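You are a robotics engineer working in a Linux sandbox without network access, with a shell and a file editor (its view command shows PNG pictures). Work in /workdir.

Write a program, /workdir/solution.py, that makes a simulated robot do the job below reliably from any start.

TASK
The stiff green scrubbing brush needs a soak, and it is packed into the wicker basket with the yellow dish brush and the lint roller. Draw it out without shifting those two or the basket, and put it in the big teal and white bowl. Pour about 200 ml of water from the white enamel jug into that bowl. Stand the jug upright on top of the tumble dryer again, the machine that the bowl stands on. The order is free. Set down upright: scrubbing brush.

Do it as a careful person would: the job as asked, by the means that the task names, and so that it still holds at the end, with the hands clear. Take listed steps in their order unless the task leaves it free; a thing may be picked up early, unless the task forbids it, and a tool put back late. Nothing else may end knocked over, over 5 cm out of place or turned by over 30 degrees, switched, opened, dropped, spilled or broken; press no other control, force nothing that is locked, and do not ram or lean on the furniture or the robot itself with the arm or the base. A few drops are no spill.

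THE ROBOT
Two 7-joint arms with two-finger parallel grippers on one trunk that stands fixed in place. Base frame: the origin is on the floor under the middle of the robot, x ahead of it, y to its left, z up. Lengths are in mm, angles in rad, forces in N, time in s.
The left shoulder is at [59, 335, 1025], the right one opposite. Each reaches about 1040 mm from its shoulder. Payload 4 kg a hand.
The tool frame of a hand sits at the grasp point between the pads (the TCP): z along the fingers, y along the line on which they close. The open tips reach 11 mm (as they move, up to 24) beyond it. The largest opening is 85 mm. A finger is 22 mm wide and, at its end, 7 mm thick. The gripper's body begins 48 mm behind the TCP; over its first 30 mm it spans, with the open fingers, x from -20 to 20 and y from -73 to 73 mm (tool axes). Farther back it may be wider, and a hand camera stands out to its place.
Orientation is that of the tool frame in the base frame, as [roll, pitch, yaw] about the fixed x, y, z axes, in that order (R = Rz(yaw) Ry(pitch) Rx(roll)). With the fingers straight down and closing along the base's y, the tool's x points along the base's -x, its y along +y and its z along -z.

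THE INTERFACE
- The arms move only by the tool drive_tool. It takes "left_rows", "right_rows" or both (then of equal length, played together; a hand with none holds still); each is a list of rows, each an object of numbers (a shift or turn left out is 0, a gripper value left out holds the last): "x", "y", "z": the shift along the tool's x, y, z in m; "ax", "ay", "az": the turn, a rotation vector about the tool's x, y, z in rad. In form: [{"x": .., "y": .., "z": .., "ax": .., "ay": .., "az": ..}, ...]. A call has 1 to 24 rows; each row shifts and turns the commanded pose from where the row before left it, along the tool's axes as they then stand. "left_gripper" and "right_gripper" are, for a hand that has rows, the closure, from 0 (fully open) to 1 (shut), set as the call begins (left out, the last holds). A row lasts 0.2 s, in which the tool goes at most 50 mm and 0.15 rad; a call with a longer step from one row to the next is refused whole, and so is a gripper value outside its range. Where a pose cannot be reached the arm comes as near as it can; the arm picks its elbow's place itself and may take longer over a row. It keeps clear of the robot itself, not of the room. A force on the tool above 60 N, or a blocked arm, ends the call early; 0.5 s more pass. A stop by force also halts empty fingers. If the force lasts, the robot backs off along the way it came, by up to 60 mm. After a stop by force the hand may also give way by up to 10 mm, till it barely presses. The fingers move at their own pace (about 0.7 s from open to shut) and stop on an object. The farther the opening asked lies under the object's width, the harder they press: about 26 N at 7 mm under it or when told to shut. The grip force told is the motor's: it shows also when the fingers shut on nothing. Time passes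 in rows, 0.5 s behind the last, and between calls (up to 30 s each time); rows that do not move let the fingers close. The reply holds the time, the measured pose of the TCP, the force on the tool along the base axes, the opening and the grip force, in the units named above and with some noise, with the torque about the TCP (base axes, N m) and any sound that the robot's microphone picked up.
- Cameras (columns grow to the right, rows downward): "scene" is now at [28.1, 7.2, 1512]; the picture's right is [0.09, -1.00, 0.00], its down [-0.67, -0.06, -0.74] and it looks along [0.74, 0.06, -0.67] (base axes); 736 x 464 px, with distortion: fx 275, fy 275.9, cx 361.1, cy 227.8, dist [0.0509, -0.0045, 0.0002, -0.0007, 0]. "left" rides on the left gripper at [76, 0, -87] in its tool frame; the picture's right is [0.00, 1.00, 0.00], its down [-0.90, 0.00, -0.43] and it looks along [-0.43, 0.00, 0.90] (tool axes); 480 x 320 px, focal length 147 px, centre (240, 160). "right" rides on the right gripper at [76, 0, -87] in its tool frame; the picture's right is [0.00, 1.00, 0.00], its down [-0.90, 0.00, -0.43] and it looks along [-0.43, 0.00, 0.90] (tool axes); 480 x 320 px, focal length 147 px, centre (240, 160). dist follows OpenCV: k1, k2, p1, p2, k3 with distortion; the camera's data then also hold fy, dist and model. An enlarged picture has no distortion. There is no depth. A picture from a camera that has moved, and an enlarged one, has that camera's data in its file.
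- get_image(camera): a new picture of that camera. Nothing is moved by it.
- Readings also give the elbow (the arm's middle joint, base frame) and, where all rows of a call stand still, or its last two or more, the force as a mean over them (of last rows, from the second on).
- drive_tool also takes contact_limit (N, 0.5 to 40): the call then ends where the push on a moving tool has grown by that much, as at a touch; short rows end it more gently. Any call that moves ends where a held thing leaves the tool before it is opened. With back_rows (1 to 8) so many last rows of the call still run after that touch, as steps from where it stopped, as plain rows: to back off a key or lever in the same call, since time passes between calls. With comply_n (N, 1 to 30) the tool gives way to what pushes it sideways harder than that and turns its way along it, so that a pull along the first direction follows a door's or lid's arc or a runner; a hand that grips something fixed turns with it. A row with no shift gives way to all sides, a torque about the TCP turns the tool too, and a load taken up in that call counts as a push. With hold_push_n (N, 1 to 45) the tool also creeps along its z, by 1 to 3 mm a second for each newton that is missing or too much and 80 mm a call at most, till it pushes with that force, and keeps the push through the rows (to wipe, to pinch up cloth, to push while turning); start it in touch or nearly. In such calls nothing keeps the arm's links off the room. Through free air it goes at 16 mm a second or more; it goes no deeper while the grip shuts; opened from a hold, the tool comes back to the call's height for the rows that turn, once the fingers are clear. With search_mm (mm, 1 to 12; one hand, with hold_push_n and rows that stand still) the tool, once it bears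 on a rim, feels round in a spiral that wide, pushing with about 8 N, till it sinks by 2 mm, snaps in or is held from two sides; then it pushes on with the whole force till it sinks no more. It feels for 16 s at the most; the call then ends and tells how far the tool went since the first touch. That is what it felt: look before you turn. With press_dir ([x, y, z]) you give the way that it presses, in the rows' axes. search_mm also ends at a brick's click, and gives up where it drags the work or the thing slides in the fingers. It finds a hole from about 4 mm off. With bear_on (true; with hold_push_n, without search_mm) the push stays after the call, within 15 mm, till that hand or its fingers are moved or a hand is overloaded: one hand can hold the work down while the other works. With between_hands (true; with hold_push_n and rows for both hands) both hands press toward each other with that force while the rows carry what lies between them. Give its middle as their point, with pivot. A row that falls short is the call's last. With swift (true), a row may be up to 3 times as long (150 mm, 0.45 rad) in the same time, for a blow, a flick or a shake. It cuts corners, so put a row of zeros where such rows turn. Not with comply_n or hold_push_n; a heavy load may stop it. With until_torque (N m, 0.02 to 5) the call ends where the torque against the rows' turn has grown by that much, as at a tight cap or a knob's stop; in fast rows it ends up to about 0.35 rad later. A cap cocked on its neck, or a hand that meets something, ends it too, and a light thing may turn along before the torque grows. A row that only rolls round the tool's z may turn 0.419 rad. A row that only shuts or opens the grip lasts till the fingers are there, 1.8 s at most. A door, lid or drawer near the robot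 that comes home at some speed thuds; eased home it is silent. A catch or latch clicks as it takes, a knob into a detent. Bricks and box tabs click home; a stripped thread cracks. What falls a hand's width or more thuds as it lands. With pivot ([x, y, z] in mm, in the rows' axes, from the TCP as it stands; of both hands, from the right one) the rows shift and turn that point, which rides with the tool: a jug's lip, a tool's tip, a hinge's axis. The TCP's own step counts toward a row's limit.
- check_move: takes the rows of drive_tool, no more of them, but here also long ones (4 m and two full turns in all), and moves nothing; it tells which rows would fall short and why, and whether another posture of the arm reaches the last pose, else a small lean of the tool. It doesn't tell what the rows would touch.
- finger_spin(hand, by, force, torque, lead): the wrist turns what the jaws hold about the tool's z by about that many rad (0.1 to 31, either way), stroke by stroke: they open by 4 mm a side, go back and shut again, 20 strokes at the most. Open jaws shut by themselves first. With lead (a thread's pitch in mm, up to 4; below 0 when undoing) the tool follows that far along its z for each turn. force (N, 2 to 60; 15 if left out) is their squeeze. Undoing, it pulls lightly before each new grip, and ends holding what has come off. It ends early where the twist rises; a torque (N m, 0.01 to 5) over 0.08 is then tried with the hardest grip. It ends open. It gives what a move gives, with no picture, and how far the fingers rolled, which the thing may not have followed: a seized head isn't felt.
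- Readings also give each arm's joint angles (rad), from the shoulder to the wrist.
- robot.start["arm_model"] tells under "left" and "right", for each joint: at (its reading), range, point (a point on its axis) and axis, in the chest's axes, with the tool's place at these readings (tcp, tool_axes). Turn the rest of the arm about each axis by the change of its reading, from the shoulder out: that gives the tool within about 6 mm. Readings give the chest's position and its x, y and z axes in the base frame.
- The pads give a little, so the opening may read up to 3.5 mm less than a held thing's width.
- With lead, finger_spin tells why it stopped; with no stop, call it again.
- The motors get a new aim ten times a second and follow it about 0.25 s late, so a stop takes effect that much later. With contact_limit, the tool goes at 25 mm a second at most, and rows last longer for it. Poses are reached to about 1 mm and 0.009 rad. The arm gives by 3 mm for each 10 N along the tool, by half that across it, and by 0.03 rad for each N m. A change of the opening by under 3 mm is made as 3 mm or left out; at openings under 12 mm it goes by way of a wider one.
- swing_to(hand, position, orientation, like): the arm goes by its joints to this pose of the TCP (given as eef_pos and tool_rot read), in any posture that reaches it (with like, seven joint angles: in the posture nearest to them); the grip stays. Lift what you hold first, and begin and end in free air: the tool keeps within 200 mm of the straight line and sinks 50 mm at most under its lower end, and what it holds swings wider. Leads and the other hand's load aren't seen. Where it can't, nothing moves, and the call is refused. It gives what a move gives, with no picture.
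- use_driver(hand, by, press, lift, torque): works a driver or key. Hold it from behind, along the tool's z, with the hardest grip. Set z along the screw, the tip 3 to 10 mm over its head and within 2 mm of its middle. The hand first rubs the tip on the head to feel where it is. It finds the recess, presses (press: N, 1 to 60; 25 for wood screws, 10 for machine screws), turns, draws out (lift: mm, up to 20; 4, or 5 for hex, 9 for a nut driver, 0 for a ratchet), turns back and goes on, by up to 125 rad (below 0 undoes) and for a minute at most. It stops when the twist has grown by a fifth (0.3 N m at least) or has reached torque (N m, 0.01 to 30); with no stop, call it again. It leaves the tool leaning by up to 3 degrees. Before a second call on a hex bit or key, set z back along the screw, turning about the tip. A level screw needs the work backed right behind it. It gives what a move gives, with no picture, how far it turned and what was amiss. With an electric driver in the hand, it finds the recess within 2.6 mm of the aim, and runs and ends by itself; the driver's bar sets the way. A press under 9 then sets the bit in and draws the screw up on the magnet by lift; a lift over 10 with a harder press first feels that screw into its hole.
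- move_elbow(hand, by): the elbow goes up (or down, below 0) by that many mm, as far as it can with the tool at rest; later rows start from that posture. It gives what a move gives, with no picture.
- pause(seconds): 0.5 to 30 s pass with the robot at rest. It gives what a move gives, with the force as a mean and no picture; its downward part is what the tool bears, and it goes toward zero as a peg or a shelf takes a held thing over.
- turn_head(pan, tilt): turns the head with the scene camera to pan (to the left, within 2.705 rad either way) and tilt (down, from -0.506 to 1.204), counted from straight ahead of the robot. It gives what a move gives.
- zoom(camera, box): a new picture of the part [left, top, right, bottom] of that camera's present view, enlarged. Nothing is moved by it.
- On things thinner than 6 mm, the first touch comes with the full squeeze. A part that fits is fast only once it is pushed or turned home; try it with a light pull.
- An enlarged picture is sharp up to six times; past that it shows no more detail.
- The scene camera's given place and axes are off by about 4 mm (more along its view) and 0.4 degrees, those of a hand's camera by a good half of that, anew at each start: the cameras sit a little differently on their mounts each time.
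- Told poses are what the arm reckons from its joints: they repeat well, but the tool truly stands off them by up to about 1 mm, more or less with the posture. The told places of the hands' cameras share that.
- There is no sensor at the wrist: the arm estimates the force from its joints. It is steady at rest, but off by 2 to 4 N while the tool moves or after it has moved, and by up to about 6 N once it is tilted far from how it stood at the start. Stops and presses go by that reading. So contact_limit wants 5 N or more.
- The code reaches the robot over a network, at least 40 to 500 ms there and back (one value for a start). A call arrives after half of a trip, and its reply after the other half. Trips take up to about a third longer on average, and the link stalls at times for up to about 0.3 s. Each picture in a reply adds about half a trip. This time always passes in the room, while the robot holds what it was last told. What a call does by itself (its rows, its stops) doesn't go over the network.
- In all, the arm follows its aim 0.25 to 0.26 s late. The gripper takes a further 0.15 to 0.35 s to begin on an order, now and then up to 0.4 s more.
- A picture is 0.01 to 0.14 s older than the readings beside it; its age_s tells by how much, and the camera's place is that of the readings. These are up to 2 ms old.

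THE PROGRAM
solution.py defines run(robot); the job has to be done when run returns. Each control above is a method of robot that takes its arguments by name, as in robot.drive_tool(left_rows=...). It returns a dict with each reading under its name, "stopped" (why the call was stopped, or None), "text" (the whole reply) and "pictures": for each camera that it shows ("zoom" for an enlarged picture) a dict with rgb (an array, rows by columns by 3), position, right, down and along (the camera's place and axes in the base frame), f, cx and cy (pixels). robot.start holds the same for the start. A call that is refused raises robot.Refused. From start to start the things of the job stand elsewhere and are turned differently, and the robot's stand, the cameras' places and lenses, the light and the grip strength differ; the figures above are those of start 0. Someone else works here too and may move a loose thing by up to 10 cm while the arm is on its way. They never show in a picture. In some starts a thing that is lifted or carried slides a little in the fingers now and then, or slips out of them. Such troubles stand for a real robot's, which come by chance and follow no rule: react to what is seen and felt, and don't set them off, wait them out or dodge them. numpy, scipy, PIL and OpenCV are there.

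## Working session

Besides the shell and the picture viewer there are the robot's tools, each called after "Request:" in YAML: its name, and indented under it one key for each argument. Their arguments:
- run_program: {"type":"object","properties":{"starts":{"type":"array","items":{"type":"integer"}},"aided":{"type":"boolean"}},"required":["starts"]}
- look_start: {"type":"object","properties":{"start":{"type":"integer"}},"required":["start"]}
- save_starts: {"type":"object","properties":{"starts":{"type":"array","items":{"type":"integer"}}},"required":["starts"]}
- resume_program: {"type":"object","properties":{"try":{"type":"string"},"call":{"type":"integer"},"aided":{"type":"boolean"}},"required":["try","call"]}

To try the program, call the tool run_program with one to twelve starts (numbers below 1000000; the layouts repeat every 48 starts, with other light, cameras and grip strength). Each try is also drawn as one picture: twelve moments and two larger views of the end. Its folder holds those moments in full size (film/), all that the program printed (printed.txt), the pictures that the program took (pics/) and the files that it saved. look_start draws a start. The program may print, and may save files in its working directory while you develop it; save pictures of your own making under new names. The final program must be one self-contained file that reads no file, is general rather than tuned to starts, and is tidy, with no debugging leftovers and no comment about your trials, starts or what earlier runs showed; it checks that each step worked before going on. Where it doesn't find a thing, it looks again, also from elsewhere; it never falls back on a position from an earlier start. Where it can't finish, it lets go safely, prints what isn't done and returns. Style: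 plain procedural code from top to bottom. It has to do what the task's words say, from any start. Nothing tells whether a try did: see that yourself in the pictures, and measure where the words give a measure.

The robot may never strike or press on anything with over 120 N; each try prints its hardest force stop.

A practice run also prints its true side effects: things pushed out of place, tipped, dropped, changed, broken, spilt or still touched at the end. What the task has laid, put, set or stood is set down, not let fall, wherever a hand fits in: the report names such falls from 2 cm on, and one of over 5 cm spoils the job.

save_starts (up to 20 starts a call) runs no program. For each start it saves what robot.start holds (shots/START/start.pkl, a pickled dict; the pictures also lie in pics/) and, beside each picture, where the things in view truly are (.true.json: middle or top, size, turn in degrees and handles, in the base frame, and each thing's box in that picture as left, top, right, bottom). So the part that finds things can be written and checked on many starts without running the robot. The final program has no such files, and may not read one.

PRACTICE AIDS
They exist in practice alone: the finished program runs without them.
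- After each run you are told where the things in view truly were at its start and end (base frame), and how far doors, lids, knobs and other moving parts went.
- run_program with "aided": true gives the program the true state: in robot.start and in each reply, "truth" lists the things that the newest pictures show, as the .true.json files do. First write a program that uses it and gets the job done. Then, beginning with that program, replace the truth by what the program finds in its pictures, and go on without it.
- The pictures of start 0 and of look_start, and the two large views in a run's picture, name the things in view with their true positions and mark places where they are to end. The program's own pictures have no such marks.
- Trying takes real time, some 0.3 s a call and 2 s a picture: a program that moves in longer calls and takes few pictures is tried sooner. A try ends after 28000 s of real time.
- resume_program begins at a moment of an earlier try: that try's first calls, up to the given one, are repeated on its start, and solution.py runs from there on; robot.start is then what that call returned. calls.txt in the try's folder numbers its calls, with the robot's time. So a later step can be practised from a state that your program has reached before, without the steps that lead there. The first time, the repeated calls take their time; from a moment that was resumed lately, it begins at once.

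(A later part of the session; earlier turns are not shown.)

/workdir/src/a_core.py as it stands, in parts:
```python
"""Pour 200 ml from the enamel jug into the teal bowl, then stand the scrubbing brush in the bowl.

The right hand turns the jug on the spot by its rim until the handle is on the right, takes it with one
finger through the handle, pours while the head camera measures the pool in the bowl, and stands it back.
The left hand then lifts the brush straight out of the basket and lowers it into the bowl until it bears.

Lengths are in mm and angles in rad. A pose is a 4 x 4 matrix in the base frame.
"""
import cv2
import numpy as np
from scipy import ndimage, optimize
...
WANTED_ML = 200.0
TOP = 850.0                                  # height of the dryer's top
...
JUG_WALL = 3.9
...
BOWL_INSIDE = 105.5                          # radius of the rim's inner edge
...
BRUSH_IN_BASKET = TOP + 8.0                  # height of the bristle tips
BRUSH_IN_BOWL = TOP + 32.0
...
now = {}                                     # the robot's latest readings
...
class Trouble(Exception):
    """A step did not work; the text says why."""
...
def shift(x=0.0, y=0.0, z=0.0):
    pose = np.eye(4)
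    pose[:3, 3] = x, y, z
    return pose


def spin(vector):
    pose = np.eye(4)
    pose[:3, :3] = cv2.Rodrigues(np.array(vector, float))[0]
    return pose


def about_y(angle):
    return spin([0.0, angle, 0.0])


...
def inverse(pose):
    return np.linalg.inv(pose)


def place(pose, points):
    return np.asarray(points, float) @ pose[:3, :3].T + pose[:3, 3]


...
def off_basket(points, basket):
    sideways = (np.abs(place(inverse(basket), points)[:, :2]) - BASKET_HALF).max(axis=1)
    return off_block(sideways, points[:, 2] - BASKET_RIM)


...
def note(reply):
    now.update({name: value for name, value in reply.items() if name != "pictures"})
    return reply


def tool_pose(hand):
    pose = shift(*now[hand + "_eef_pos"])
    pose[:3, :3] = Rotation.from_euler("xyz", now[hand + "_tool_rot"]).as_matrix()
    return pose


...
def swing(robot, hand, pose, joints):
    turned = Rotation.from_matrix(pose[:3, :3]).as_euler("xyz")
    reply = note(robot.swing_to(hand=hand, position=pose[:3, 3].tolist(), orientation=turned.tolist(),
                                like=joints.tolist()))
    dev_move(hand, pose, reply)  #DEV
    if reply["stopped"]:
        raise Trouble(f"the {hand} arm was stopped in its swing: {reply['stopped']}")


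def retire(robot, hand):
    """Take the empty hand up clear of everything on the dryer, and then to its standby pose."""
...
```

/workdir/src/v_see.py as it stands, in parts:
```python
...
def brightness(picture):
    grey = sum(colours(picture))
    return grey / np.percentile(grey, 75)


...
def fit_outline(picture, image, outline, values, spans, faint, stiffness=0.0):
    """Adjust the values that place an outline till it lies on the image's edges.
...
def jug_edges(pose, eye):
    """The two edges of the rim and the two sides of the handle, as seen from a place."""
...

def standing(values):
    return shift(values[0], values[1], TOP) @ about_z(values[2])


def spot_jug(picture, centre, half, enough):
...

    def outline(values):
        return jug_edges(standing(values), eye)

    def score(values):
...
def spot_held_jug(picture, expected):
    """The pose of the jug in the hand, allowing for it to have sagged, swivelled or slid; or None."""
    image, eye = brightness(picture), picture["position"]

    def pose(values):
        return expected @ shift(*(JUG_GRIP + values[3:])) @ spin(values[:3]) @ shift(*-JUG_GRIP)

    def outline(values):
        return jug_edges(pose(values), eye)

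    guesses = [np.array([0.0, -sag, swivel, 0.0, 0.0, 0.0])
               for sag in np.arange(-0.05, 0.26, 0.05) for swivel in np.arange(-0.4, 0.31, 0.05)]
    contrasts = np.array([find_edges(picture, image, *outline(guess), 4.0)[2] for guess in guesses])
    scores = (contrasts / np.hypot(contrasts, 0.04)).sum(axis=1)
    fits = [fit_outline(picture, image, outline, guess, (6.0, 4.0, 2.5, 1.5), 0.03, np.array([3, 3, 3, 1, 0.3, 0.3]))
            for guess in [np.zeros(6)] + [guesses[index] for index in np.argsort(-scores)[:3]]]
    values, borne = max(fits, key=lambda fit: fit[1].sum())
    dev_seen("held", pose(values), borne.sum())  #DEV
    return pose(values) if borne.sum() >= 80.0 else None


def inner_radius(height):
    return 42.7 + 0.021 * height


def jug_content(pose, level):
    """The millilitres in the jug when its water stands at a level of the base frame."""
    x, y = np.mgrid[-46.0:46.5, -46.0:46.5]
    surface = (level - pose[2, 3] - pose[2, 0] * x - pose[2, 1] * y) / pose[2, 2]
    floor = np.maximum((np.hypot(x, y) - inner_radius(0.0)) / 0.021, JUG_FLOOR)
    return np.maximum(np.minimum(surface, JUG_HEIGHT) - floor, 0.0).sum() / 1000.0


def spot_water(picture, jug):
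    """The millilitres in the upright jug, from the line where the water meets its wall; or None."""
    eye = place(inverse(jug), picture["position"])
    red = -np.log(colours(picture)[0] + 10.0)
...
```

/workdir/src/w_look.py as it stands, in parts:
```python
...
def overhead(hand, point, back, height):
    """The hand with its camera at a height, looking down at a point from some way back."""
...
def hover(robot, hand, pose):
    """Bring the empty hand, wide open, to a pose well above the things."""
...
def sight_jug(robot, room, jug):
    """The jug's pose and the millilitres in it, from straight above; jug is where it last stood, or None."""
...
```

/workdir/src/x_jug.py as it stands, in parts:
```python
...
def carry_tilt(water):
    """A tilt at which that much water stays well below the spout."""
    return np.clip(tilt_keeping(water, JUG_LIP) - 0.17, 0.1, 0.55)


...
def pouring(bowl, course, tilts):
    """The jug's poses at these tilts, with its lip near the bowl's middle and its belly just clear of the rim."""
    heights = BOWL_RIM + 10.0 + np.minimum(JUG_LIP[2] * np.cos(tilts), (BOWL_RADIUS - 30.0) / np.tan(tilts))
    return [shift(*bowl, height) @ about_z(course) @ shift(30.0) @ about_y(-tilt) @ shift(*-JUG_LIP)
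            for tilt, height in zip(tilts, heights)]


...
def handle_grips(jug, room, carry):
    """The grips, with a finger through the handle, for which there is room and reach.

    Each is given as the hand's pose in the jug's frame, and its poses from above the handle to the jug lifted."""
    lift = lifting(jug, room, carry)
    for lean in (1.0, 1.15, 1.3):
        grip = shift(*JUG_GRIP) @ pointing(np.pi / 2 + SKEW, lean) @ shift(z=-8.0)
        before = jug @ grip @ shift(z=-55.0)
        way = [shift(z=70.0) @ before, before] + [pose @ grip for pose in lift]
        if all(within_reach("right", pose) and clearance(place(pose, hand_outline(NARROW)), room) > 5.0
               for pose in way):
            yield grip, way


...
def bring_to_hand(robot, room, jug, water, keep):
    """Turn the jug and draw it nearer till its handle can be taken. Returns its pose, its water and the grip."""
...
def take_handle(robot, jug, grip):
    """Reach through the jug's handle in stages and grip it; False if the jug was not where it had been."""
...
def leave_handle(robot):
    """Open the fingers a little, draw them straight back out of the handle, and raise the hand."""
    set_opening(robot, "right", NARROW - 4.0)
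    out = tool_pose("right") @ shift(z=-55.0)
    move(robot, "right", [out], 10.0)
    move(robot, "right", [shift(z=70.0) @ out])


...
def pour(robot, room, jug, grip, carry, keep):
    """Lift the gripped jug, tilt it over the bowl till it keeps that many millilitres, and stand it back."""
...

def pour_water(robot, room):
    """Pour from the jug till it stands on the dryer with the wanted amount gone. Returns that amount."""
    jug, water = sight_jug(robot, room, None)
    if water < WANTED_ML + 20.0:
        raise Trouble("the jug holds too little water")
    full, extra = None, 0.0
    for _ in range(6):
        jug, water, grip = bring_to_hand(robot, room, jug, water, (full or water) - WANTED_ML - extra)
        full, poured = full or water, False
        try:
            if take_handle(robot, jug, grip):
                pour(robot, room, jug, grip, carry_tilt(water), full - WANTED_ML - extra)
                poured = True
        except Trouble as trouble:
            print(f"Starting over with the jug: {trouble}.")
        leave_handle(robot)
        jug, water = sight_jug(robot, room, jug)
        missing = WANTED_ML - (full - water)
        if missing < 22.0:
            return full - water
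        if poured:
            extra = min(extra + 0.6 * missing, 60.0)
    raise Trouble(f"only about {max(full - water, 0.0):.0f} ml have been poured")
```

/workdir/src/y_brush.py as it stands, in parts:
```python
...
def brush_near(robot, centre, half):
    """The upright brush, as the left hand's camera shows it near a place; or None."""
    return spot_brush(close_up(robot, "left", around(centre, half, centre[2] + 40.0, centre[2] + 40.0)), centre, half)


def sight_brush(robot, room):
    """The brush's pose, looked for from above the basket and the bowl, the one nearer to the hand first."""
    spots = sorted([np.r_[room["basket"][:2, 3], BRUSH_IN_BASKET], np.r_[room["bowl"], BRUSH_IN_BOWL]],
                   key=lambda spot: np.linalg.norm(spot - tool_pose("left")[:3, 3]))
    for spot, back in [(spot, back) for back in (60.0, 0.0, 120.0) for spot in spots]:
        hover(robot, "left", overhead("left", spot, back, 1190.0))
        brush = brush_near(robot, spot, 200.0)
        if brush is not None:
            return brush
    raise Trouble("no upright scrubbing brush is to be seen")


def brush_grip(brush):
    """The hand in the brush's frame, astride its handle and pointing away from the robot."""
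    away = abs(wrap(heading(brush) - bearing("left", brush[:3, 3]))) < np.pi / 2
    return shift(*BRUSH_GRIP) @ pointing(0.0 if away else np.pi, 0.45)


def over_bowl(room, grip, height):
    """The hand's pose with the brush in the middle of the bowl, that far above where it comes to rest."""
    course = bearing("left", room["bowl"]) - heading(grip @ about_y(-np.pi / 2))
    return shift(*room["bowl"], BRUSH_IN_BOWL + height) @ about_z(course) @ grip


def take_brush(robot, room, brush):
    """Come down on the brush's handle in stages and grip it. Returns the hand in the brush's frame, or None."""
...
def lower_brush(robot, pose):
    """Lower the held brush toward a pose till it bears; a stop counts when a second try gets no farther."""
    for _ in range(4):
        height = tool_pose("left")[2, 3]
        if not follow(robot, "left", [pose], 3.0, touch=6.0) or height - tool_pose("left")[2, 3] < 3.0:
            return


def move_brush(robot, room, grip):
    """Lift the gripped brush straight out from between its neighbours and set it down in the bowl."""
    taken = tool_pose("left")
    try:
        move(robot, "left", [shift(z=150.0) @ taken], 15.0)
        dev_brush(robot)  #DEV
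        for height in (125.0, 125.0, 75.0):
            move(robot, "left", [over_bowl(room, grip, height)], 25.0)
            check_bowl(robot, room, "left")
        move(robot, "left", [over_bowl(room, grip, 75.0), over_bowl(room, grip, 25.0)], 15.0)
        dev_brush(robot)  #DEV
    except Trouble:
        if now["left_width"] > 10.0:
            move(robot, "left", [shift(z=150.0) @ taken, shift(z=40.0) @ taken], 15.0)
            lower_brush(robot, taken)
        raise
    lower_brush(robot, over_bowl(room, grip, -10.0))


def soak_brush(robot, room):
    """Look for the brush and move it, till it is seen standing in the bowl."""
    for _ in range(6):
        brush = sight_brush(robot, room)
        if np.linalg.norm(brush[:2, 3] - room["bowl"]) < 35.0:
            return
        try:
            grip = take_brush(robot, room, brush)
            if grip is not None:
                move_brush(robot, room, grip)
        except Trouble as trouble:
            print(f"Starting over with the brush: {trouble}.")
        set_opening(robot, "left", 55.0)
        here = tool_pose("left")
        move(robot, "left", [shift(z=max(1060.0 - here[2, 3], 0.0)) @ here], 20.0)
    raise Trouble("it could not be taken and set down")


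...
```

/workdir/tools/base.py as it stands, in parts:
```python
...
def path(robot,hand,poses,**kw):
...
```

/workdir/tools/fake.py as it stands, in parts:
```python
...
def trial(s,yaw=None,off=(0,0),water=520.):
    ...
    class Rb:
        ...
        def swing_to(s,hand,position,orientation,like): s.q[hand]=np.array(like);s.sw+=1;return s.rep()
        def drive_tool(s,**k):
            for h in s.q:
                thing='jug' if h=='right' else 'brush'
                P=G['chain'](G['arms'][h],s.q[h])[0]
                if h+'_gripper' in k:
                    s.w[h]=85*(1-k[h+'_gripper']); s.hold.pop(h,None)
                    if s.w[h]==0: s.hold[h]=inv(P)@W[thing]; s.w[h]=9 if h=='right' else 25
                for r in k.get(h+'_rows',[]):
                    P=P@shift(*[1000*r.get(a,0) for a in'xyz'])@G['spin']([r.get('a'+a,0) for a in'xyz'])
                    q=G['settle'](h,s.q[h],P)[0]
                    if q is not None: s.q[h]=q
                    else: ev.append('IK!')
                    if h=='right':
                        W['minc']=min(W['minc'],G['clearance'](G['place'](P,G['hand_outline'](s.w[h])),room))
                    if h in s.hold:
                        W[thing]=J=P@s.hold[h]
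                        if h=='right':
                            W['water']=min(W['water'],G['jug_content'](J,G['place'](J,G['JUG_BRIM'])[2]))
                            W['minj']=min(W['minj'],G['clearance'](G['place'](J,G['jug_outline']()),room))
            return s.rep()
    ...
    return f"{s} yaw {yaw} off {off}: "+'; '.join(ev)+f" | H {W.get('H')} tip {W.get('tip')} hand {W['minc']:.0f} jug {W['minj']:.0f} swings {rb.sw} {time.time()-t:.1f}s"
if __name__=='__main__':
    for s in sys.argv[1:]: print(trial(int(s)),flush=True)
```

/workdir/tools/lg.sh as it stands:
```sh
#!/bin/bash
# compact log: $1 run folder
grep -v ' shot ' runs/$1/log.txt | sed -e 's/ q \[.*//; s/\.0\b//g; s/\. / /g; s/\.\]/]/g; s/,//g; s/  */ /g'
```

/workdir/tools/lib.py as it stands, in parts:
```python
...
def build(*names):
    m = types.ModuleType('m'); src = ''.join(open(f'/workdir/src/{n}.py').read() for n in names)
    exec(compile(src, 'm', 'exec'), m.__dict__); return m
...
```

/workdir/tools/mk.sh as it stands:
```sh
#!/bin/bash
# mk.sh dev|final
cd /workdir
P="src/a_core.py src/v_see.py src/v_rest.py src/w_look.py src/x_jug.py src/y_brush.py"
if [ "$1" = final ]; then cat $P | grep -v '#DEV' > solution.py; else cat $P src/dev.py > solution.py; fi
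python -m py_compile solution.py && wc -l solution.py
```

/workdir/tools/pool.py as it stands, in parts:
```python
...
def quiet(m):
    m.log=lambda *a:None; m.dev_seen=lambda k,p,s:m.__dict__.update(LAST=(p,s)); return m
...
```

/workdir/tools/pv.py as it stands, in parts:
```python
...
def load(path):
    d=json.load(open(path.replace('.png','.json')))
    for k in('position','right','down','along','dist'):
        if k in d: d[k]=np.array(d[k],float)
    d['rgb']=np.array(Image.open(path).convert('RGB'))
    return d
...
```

View /workdir/view/a.png

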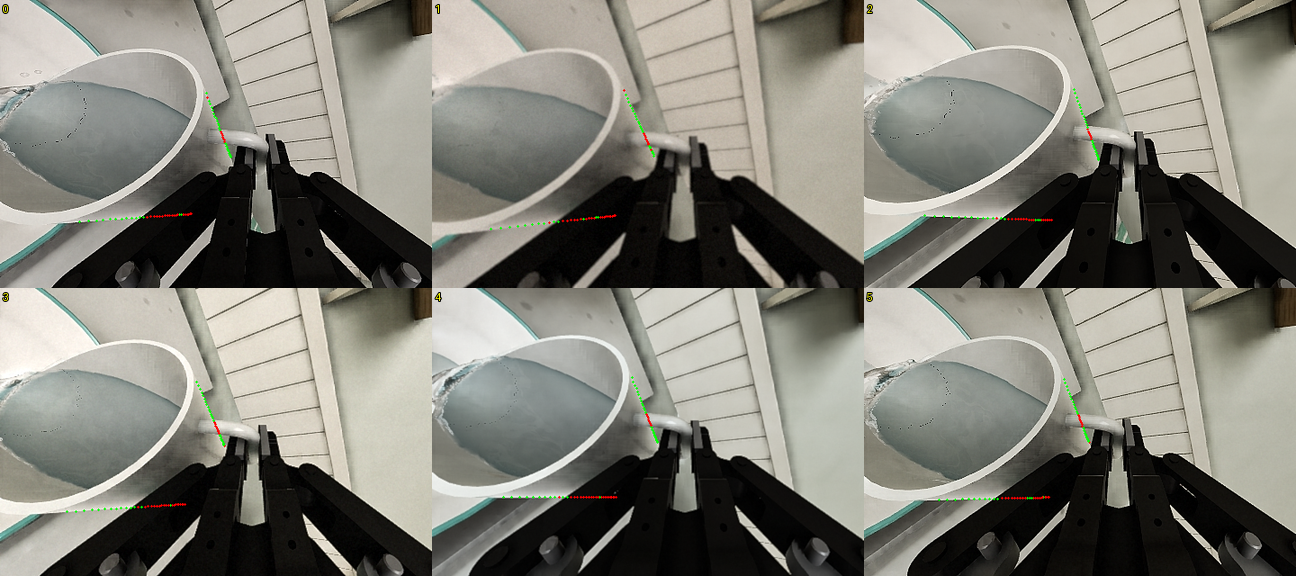

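```bash
cd /workdir && cat > /tmp/t18.py <<'E'
import sys,re,pickle; sys.path.insert(0,'/workdir/tools')
from pool import *
m=quiet(build('a_core','v_see','v_rest','w_look','x_jug'))
R=pickle.load(open('/tmp/H.pkl','rb'))
def sides(pose,eye,R0,sl,zs):
    e=m.place(m.inverse(pose),eye); P=[];T=[]
    for sg in (1,-1):
        a=np.arctan2(e[1],e[0])+sg*np.arccos((R0+sl*e[2])/np.hypot(e[0],e[1]))
        P+=[((R0+sl*z)*np.cos(a),(R0+sl*z)*np.sin(a),z) for z in zs]; T+=[(0,0,sg)]*len(zs)
    return m.place(pose,P),np.array(T,float)@pose[:3,:3].T
def refit(s,P,R0,zs,stiff):
    pic=s['pic']; im=m.brightness(pic); eye=pic['position']
    pose=lambda v:P@m.shift(*(m.JUG_GRIP+v[3:]))@m.spin(v[:3])@m.shift(*-m.JUG_GRIP)
    def outline(v):
        a=m.jug_edges(pose(v),eye); b=sides(pose(v),eye,R0,.021,zs); return np.vstack([a[0],b[0]]),np.vstack([a[1],b[1]])
    return pose(m.fit_outline(pic,im,outline,np.zeros(6),(2.5,1.5,1.5),.03,np.array(stiff))[0])
def keeps(P): return m.jug_content(P,m.place(P,m.JUG_BRIM)[2])
def ev(name,f):
    D=[]
    for n,eq,H in R:
        true=m.jug_content(m.about_y(-np.radians(eq))@m.shift(*-m.JUG_BRIM),0)
        D.append([keeps(H[-1][3]@m.inverse(t)@f(s,P))-true for s,E,P,t in H[-3:]])
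    D=np.array(D); print(name,'mean',D.mean(0),'sd',D.std(0),'avg12 sd %.1f'%D[:,:2].mean(1).std(),D[:,1].round().astype(int))
ev('old',lambda s,P:P)
for R0 in (46.3,46.8,47.3):
    ev(f'R{R0}',lambda s,P:refit(s,P,R0,np.arange(20,140,3.),[3,3,3,1,.3,.3]))
ev('loose',lambda s,P:refit(s,P,46.8,np.arange(20,140,3.),[1,1,1,.1,.1,.1]))
ev('50+',lambda s,P:refit(s,P,46.8,np.arange(50,140,2.),[3,3,3,1,.3,.3]))
E
python /tmp/t18.py
```

```text
old mean [-2.5  1.   1.4] sd [7.6 8.4 8.3] avg12 sd 7.6 [ 9  9  2 -9 -2 -6 -2  6  2  6 -9 -4 -9 18 -8  7 16 -8]
R46.3 mean [-9.4 -7.2 -7.1] sd [5.7 5.9 5.4] avg12 sd 5.6 [ -1   0  -8 -14  -9 -11  -9   0  -2  -2 -11  -8 -14  -3 -17  -5   2 -17]
R46.8 mean [-4.9 -2.1 -2.1] sd [5.8 5.8 5.7] avg12 sd 5.6 [  5   5  -3  -9  -4  -6  -4   4   2   4  -6  -4  -9   2 -11   1   7 -11]
R47.3 mean [-0.3  3.2  3.1] sd [6.1 6.1 6.1] avg12 sd 5.9 [10 10  3 -3  1 -1  1  9  7 10  0  0 -5 10 -7  7 13 -6]
loose mean [-5.1 -2.3 -2.2] sd [5.7 5.8 5.7] avg12 sd 5.5 [  4   5  -3  -9  -4  -6  -4   4   2   4  -7  -4  -9   2 -11   1   7 -11]
50+ mean [-5.4 -3.  -1.9] sd [6.  5.7 6. ] avg12 sd 5.6 [  4   4  -3 -11  -5  -7  -4   3   1   2  -9  -4 -10   1 -11   1   6 -11]
```

```bash
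cd /workdir && python - <<'E'
p='src/v_see.py'; s=open(p).read()
s=s.replace('''def standing(values):''','''def inner_radius(height):
    return 42.7 + 0.021 * height


def jug_sides(pose, eye):
    """The two sides of the jug's body, as seen from a place beside it."""
    eye = place(inverse(pose), eye)
    heights, sides = np.tile(np.arange(20.0, 140.0, 3.0), 2), np.repeat([1.0, -1.0], 40)
    radii = inner_radius(np.r_[heights, eye[2]]) + JUG_WALL + 0.3
    angles = np.arctan2(eye[1], eye[0]) + sides * np.arccos(min(radii[-1] / np.hypot(eye[0], eye[1]), 1.0))
    points = np.c_[radii[:-1] * np.cos(angles), radii[:-1] * np.sin(angles), heights]
    return place(pose, points), sides[:, None] * pose[:3, 2]


def standing(values):''')
s=s.replace('''def inner_radius(height):
    return 42.7 + 0.021 * height


def jug_content''','def jug_content')
s=s.replace('''    def outline(values):
        return jug_edges(pose(values), eye)
''','''    def outline(values):
        return np.hstack([jug_edges(pose(values), eye), jug_sides(pose(values), eye)])
''')
s=s.replace('if borne.sum() >= 80.0 else','if borne.sum() >= 100.0 else')
open(p,'w').write(s)
E
python /tmp/t17.py; sed -i '/^for R0 in/,$d' /tmp/t18.py; cat >> /tmp/t18.py <<'E'
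S=[]
for n,eq,H in R:
    for s,E,P,t in H:
        m.spot_held_jug(s['pic'],E); T=s['truth']['enamel watering jug']
        S.append((m.LAST[1],np.linalg.norm(m.place(P,[14,0,75])-T['centre']),abs(np.degrees(np.arccos(P[2,2]))-T['tilt'])))
S=np.array(S); print(np.sort(S[:,0])[:5],np.sort(S[:,1])[-5:],np.sort(S[:,2])[-5:])
E
python /tmp/t18.py
```

```text
old mean [-3.8 -1.  -0.5] sd [5.6 6.9 7. ] avg12 sd 5.9 [  6   6  -2  -8  -3  -6  -3   5   1  15  -5  -3  -9   2 -10  -1   8 -11]
[125.3 132.6 134.4 137.3 137.3] [2.8 3.  3.6 3.7 4.4] [0.8 0.8 0.8 0.9 0.9]
```

```bash
cd /workdir && tools/mk.sh dev; for r in 016_start7 016_start17 014_start1 016_start1 015_start13; do echo $r; tools/lg.sh $r | grep -E 'seen brush|! stopped' | cut -c1-95 | sed 's/ t0//g; s/seen brush//'; done
```

```text
1260 solution.py
016_start7
 105.9  [706 130 858] y-0 sup 0.94 TRUE [705 130 900] y0 
 117.7  [707 128 858] y-0 sup 0.91 TRUE [705 130 900] y0 
 120.7  [678 137 858] y0 sup 0.96 TRUE [675 138 900] y0 
 128.6  [676 138 858] y1 sup 0.96 TRUE [675 138 900] y0 
 133.2  [677 137 858] y1 sup 0.91 TRUE [675 138 900] y0 
 136.2  [677 137 858] y1 sup 0.90 TRUE [675 138 900] y0 
 138.8  [677 137 858] y1 sup 0.96 TRUE [675 138 900] y0 
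 157.8 ! stopped in row 12 (left hand): the force on the tool changed by as much as was asked; 
 159.4 ! stopped in row 5 (left hand): the force on the tool changed by as much as was asked; t
 167.6  [ 553 -171 882] y-45 sup 0.76 TRUE [553 -171 923] y-46 t2 
016_start17
 233  [719 180 858] y-0 sup 0.95 TRUE [717 180 900] y0 
 244.1  [719 180 858] y-0 sup 0.92 TRUE [717 180 900] y0 
 247  [690 187 858] y1 sup 0.82 TRUE [687 188 900] y1 
 254.7  [689 188 858] y1 sup 0.96 TRUE [687 188 900] y1 
 258.9  [690 188 858] y1 sup 0.90 TRUE [687 188 900] y1 
 261.9  [689 188 858] y1 sup 0.90 TRUE [687 188 900] y1 
 264.5  [688 187 858] y1 sup 0.74 TRUE [687 188 900] y1 
 283.1 ! stopped in row 12 (left hand): the force on the tool changed by as much as was asked; 
 284.6 ! stopped in row 5 (left hand): the force on the tool changed by as much as was asked; t
 292.5  [ 610 -107 882] y-38 sup 0.77 TRUE [609 -106 924] y-39 t1 
014_start1
 77.7 ! stopped in row 9 (right hand): the arm was blocked; the commanded pose is now the measu
 120.7 ! stopped in row 9 (right hand): the arm was blocked; the commanded pose is now the meas
 213.1  [732 178 858] y-0 sup 0.95 TRUE [731 180 900] y0 
 224  [733 180 858] y-0 sup 0.92 TRUE [731 180 900] y0 
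 226.9  [669 185 858] y2 sup 0.68 TRUE [664 184 900] y2 
 234.6  [666 185 858] y1 sup 0.97 TRUE [664 184 900] y2 
 238.5  [667 184 858] y2 sup 0.90 TRUE [664 184 900] y2 
 241.3  [666 185 858] y2 sup 0.87 TRUE [664 184 900] y2 
 243.9  [666 185 858] y2 sup 0.91 TRUE [664 184 900] y2 
 262.4 ! stopped in row 13 (left hand): the force on the tool changed by as much as was asked; 
 263.8 ! stopped in row 4 (left hand): the force on the tool changed by as much as was asked; t
 271.7  [ 649 -115 882] y-37 sup 0.80 TRUE [648 -114 923] y-38 t1 
016_start1
 182.9  [732 179 858] y-1 sup 0.97 TRUE [731 180 900] y0 
 194  [733 180 858] y-0 sup 0.91 TRUE [731 180 900] y0 
 197  [733 181 858] y-0 sup 0.90 TRUE [731 180 900] y0 
 199.4  [733 181 858] y-0 sup 0.92 TRUE [731 180 900] y0 
 217.9 ! stopped in row 13 (left hand): the force on the tool changed by as much as was asked; 
 219.4 ! stopped in row 5 (left hand): the force on the tool changed by as much as was asked; t
 227.3  [ 649 -115 882] y-37 sup 0.83 TRUE [648 -114 924] y-37 t1 
015_start13
 273.9  [746 136 858] y-1 sup 0.97 TRUE [747 136 900] y0 
 285.7  [746 136 858] y-0 sup 0.94 TRUE [747 136 900] y0 
 288.7  [747 136 858] y-0 sup 0.90 TRUE [747 136 900] y0 
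 291.3  [747 136 858] y-0 sup 0.94 TRUE [747 136 900] y0 
 310.5 ! stopped in row 12 (left hand): the force on the tool changed by as much as was asked; 
 312.1 ! stopped in row 5 (left hand): the force on the tool changed by as much as was asked; t
 320  [ 569 -187 882] y-45 sup 0.79 TRUE [571 -188 923] y-45 t2 
```

```bash
cd /workdir && python - <<'E'
p='src/a_core.py'; s=open(p).read()
a=s.index('"""Pour'); b=s.index('import cv2')
s='''"""Pour 200 ml from the enamel jug into the teal bowl, then stand the scrubbing brush in the bowl.

The right hand works the jug by its rim until the handle is on the right and within lifting reach, takes it
with one finger through the handle, tilts it over the bowl just so far that the wanted amount runs out, and
stands it back. The water line in the jug tells how much there is before and after. The left hand then lifts
the brush straight out of the basket and lowers it into the bowl until it bears.

Lengths are in mm and angles in rad. A pose is a 4 x 4 matrix in the base frame.
"""
'''+s[b:]
s=s.replace('''    reply = note(robot.swing_to(hand=hand, position=pose[:3, 3].tolist(), orientation=turned.tolist(),
                                like=joints.tolist()))
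''','''    try:
        reply = note(robot.swing_to(hand=hand, position=pose[:3, 3].tolist(), orientation=turned.tolist(),
                                    like=joints.tolist()))
    except robot.Refused as refusal:
        raise Trouble(f"the {hand} arm cannot swing to its pose: {refusal}") from refusal
''')
open(p,'w').write(s)

p='src/x_jug.py'; s=open(p).read()
a=s.index('def pour_water(')
s=s[:a]+'''def use_jug(robot, room, jug, grip, carry, keep):
    """Take the jug by its handle, pour and let go again. Returns whether it came to pouring."""
    try:
        if not take_handle(robot, jug, grip):
            return False
        pour(robot, room, jug, grip, carry, keep)
        return True
    finally:
        leave_handle(robot)


def pour_water(robot, room):
    """Pour from the jug till it stands on the dryer with the wanted amount gone. Returns that amount."""
    jug, water = sight_jug(robot, room, None)
    if water < WANTED_ML + 20.0:
        raise Trouble("the jug holds too little water")
    full, aim = None, WANTED_ML
    for _ in range(6):
        try:
            jug, water, grip = bring_to_hand(robot, room, jug, water, (full or water) - aim)
            full = full or water
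            poured = use_jug(robot, room, jug, grip, carry_tilt(water), full - aim)
        except Trouble as trouble:
            print(f"Starting over with the jug: {trouble}.")
            poured = False
            retire(robot, "right")
        jug, water = sight_jug(robot, room, jug)
        gone = (full or water) - water
        if gone > WANTED_ML - 22.0:
            return gone
        if poured:
            aim = min(aim + 0.6 * (WANTED_ML - gone), WANTED_ML + 60.0)
    raise Trouble(f"only about {max(gone, 0.0):.0f} ml have been poured")
'''
open(p,'w').write(s)

p='src/y_brush.py'; s=open(p).read()
a=s.index('def sight_brush('); b=s.index('def brush_grip(')
s=s[:a]+'''def resting_place(room, point):
    """Where the brush has its foot if it stands at this point: in the bowl, in the basket or on the bare top."""
    if np.linalg.norm(point[:2] - room["bowl"]) < BOWL_INSIDE:
        return np.r_[point[:2], BRUSH_IN_BOWL]
    in_basket = off_basket(np.array([[point[0], point[1], TOP]]), room["basket"]) < 0.0
    return np.r_[point[:2], BRUSH_IN_BASKET if in_basket else TOP]


def sight_brush(robot, room):
    """The brush's pose, looked for from above the basket and the bowl, the one nearer to the hand first."""
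    spots = sorted([resting_place(room, room["basket"][:3, 3]), resting_place(room, room["bowl"])],
                   key=lambda spot: np.linalg.norm(spot - tool_pose("left")[:3, 3]))
    for spot, back in [(spot, back) for back in (60.0, 0.0, 120.0) for spot in spots]:
        hover(robot, "left", overhead("left", spot, back, 1190.0))
        brush = brush_near(robot, spot, 200.0)
        if brush is not None and resting_place(room, brush[:3, 3])[2] != spot[2]:
            brush = brush_near(robot, resting_place(room, brush[:3, 3]), 130.0)
        if brush is not None:
            return brush
    raise Trouble("no upright scrubbing brush is to be seen")


'''+s[b:]
s=s.replace('''    lower_brush(robot, over_bowl(room, grip, -10.0))
''','''    lower_brush(robot, over_bowl(room, grip, -10.0))
    if now["left_width"] < 10.0:
        raise Trouble("it left the hand before it stood")
''')
s=s.replace('''    """Look for the brush and move it, till it is seen standing in the bowl."""
    for _ in range(6):
        brush = sight_brush(robot, room)
        if np.linalg.norm(brush[:2, 3] - room["bowl"]) < 35.0:
            return
        try:
            grip = take_brush(robot, room, brush)
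            if grip is not None:
                move_brush(robot, room, grip)
''','''    """Look for the brush and move it, till it has been set down in the bowl and is seen standing there."""
    set_down = False
    for _ in range(8):
        brush = sight_brush(robot, room)
        if set_down and np.linalg.norm(brush[:2, 3] - room["bowl"]) < 35.0:
            return
        set_down = False
        try:
            grip = take_brush(robot, room, brush)
            if grip is not None:
                move_brush(robot, room, grip)
                set_down = True
''')
open(p,'w').write(s)
E
tools/mk.sh dev; cat > /tmp/t19.py <<'E'
import sys; sys.path.insert(0,'/workdir/tools')
from fake import *
from multiprocessing import Pool
def one(i):
    r=np.random.default_rng(i)
    try: return trial(int(r.integers(20)),int(r.integers(-180,180)),tuple(int(v) for v in r.integers(-35,35,2)),float(r.integers(400,610)))
    except Exception as e: return f'{i} EXC {e!r}'
with Pool(2) as p:
    for r in p.imap(one,range(int(sys.argv[1]),int(sys.argv[2]))):
        if r: print(r,flush=True)
E
OMP_NUM_THREADS=1 timeout 570 python /tmp/t19.py 0 150 > /tmp/f3; wc -l /tmp/f3; grep -E 'Not|Start|EXC|IK|About' /tmp/f3 | cut -c1-250; awk '{print $(NF-5), $(NF-3), $NF}' /tmp/f3 | sort -n | head -5
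```

```text
1289 solution.py
148 /tmp/f3
12 yaw -90 off (33, 31): -75/49; IK! | H -90 tip 32 hand 38 jug 13 swings 4 0.8s
-3 11 1.1s
5 10 2.0s
5 12 1.3s
5 12 1.4s
5 12 3.2s
```

```bash
cd /workdir && grep 'hand -3' /tmp/f3; cat > /tmp/t20.py <<'E'
import sys,re; sys.path.insert(0,'/workdir/tools')
src=open('/workdir/tools/fake.py').read()
src=src.replace("else: ev.append('IK!')","else: ev.append('IK! '+str([f.name for f in __import__('traceback').extract_stack()[-6:-2]])+str(P[:3,3].round())+str(s.q[h].round(2)))")
src=src.replace("                        W['minc']=min(","                        if G['clearance'](G['place'](P,G['hand_outline'](s.w[h])),room)<2: ev.append(str([f.name for f in __import__('traceback').extract_stack()[-6:-3]])+str(P[:3,3].round())+str([round(G[n](G['place'](P,G['hand_outline'](s.w[h])),room[n[4:]])) for n in ('off_bowl','off_basket')]))\n                        W['minc']=min(")
exec(src.split("if __name__")[0])
l=[l for l in open('/tmp/f3') if 'hand -3' in l][0]; g=re.match(r'(\d+) yaw (-?\d+) off \((-?\d+), (-?\d+)\)',l)
print(trial(int(g[1]),int(g[2]),(int(g[3]),int(g[4])))[:900]); print(trial(12,-90,(33,31))[:600])
E
python /tmp/t20.py
```

```text
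10 yaw -106 off (30, 14): -45/37 | H -106 tip 18 hand -3 jug 11 swings 6 1.1s
10 yaw -106 off (30, 14): -45/37; ['pour_water', 'use_jug', 'take_handle'][810. -85. 966.][2, 101]; ['pour_water', 'use_jug', 'take_handle'][814. -85. 964.][0, 102]; ['pour_water', 'use_jug', 'take_handle'][818. -86. 962.][-1, 102]; ['pour_water', 'use_jug', 'take_handle'][822. -87. 960.][-3, 103]; ['pour_water', 'use_jug', 'take_handle'][826. -87. 958.][-3, 104]; ['pour_water', 'use_jug', 'take_handle'][831. -88. 957.][1, 104]; ['use_jug', 'leave_handle', 'move'][826. -87. 958.][-3, 104]; ['use_jug', 'leave_handle', 'move'][819. -86. 962.][-2, 102]; ['use_jug', 'leave_handle', 'move'][811. -85. 965.][2, 101] | H -106 tip 18 hand -3 jug 11 swings 6 1.1s
12 yaw -90 off (33, 31): -75/49; IK! ['pour_water', 'bring_to_hand', 'lead_jug', 'follow'][ 856. -200. 1009.][-0.1  0.8 -0.4  1.4  1.5  0.1 -1.2] | H -90 tip 32 hand 38 jug 13 swings 4 0.9s
```

```bash
cd /workdir && python - <<'E'
p='src/x_jug.py'; s=open(p).read()
s=s.replace('''        before = jug @ grip @ shift(z=-55.0)
        way = [shift(z=70.0) @ before, before] + [pose @ grip for pose in lift]
''','''        approach = [jug @ grip @ shift(z=-back) for back in (55.0, 40.0, 25.0, 10.0)]
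        way = [shift(z=70.0) @ approach[0]] + approach + [pose @ grip for pose in lift]
''')
open(p,'w').write(s)
E
tools/mk.sh dev; OMP_NUM_THREADS=1 timeout 570 python /tmp/t19.py 100 220 > /tmp/f3; wc -l /tmp/f3; grep -E 'Not|Start|EXC|IK|About' /tmp/f3 | cut -c1-250; awk '{print $(NF-5), $(NF-3), $NF}' /tmp/f3 | sort -n | head -3;  awk '{print $(NF-3), $NF}' /tmp/f3 | sort -n | head -3
```

```text
1289 solution.py
112 /tmp/f3
5 12 1.2s
5 12 1.4s
5 12 3.2s
-1 1.1s
3 1.2s
3 2.7s
```

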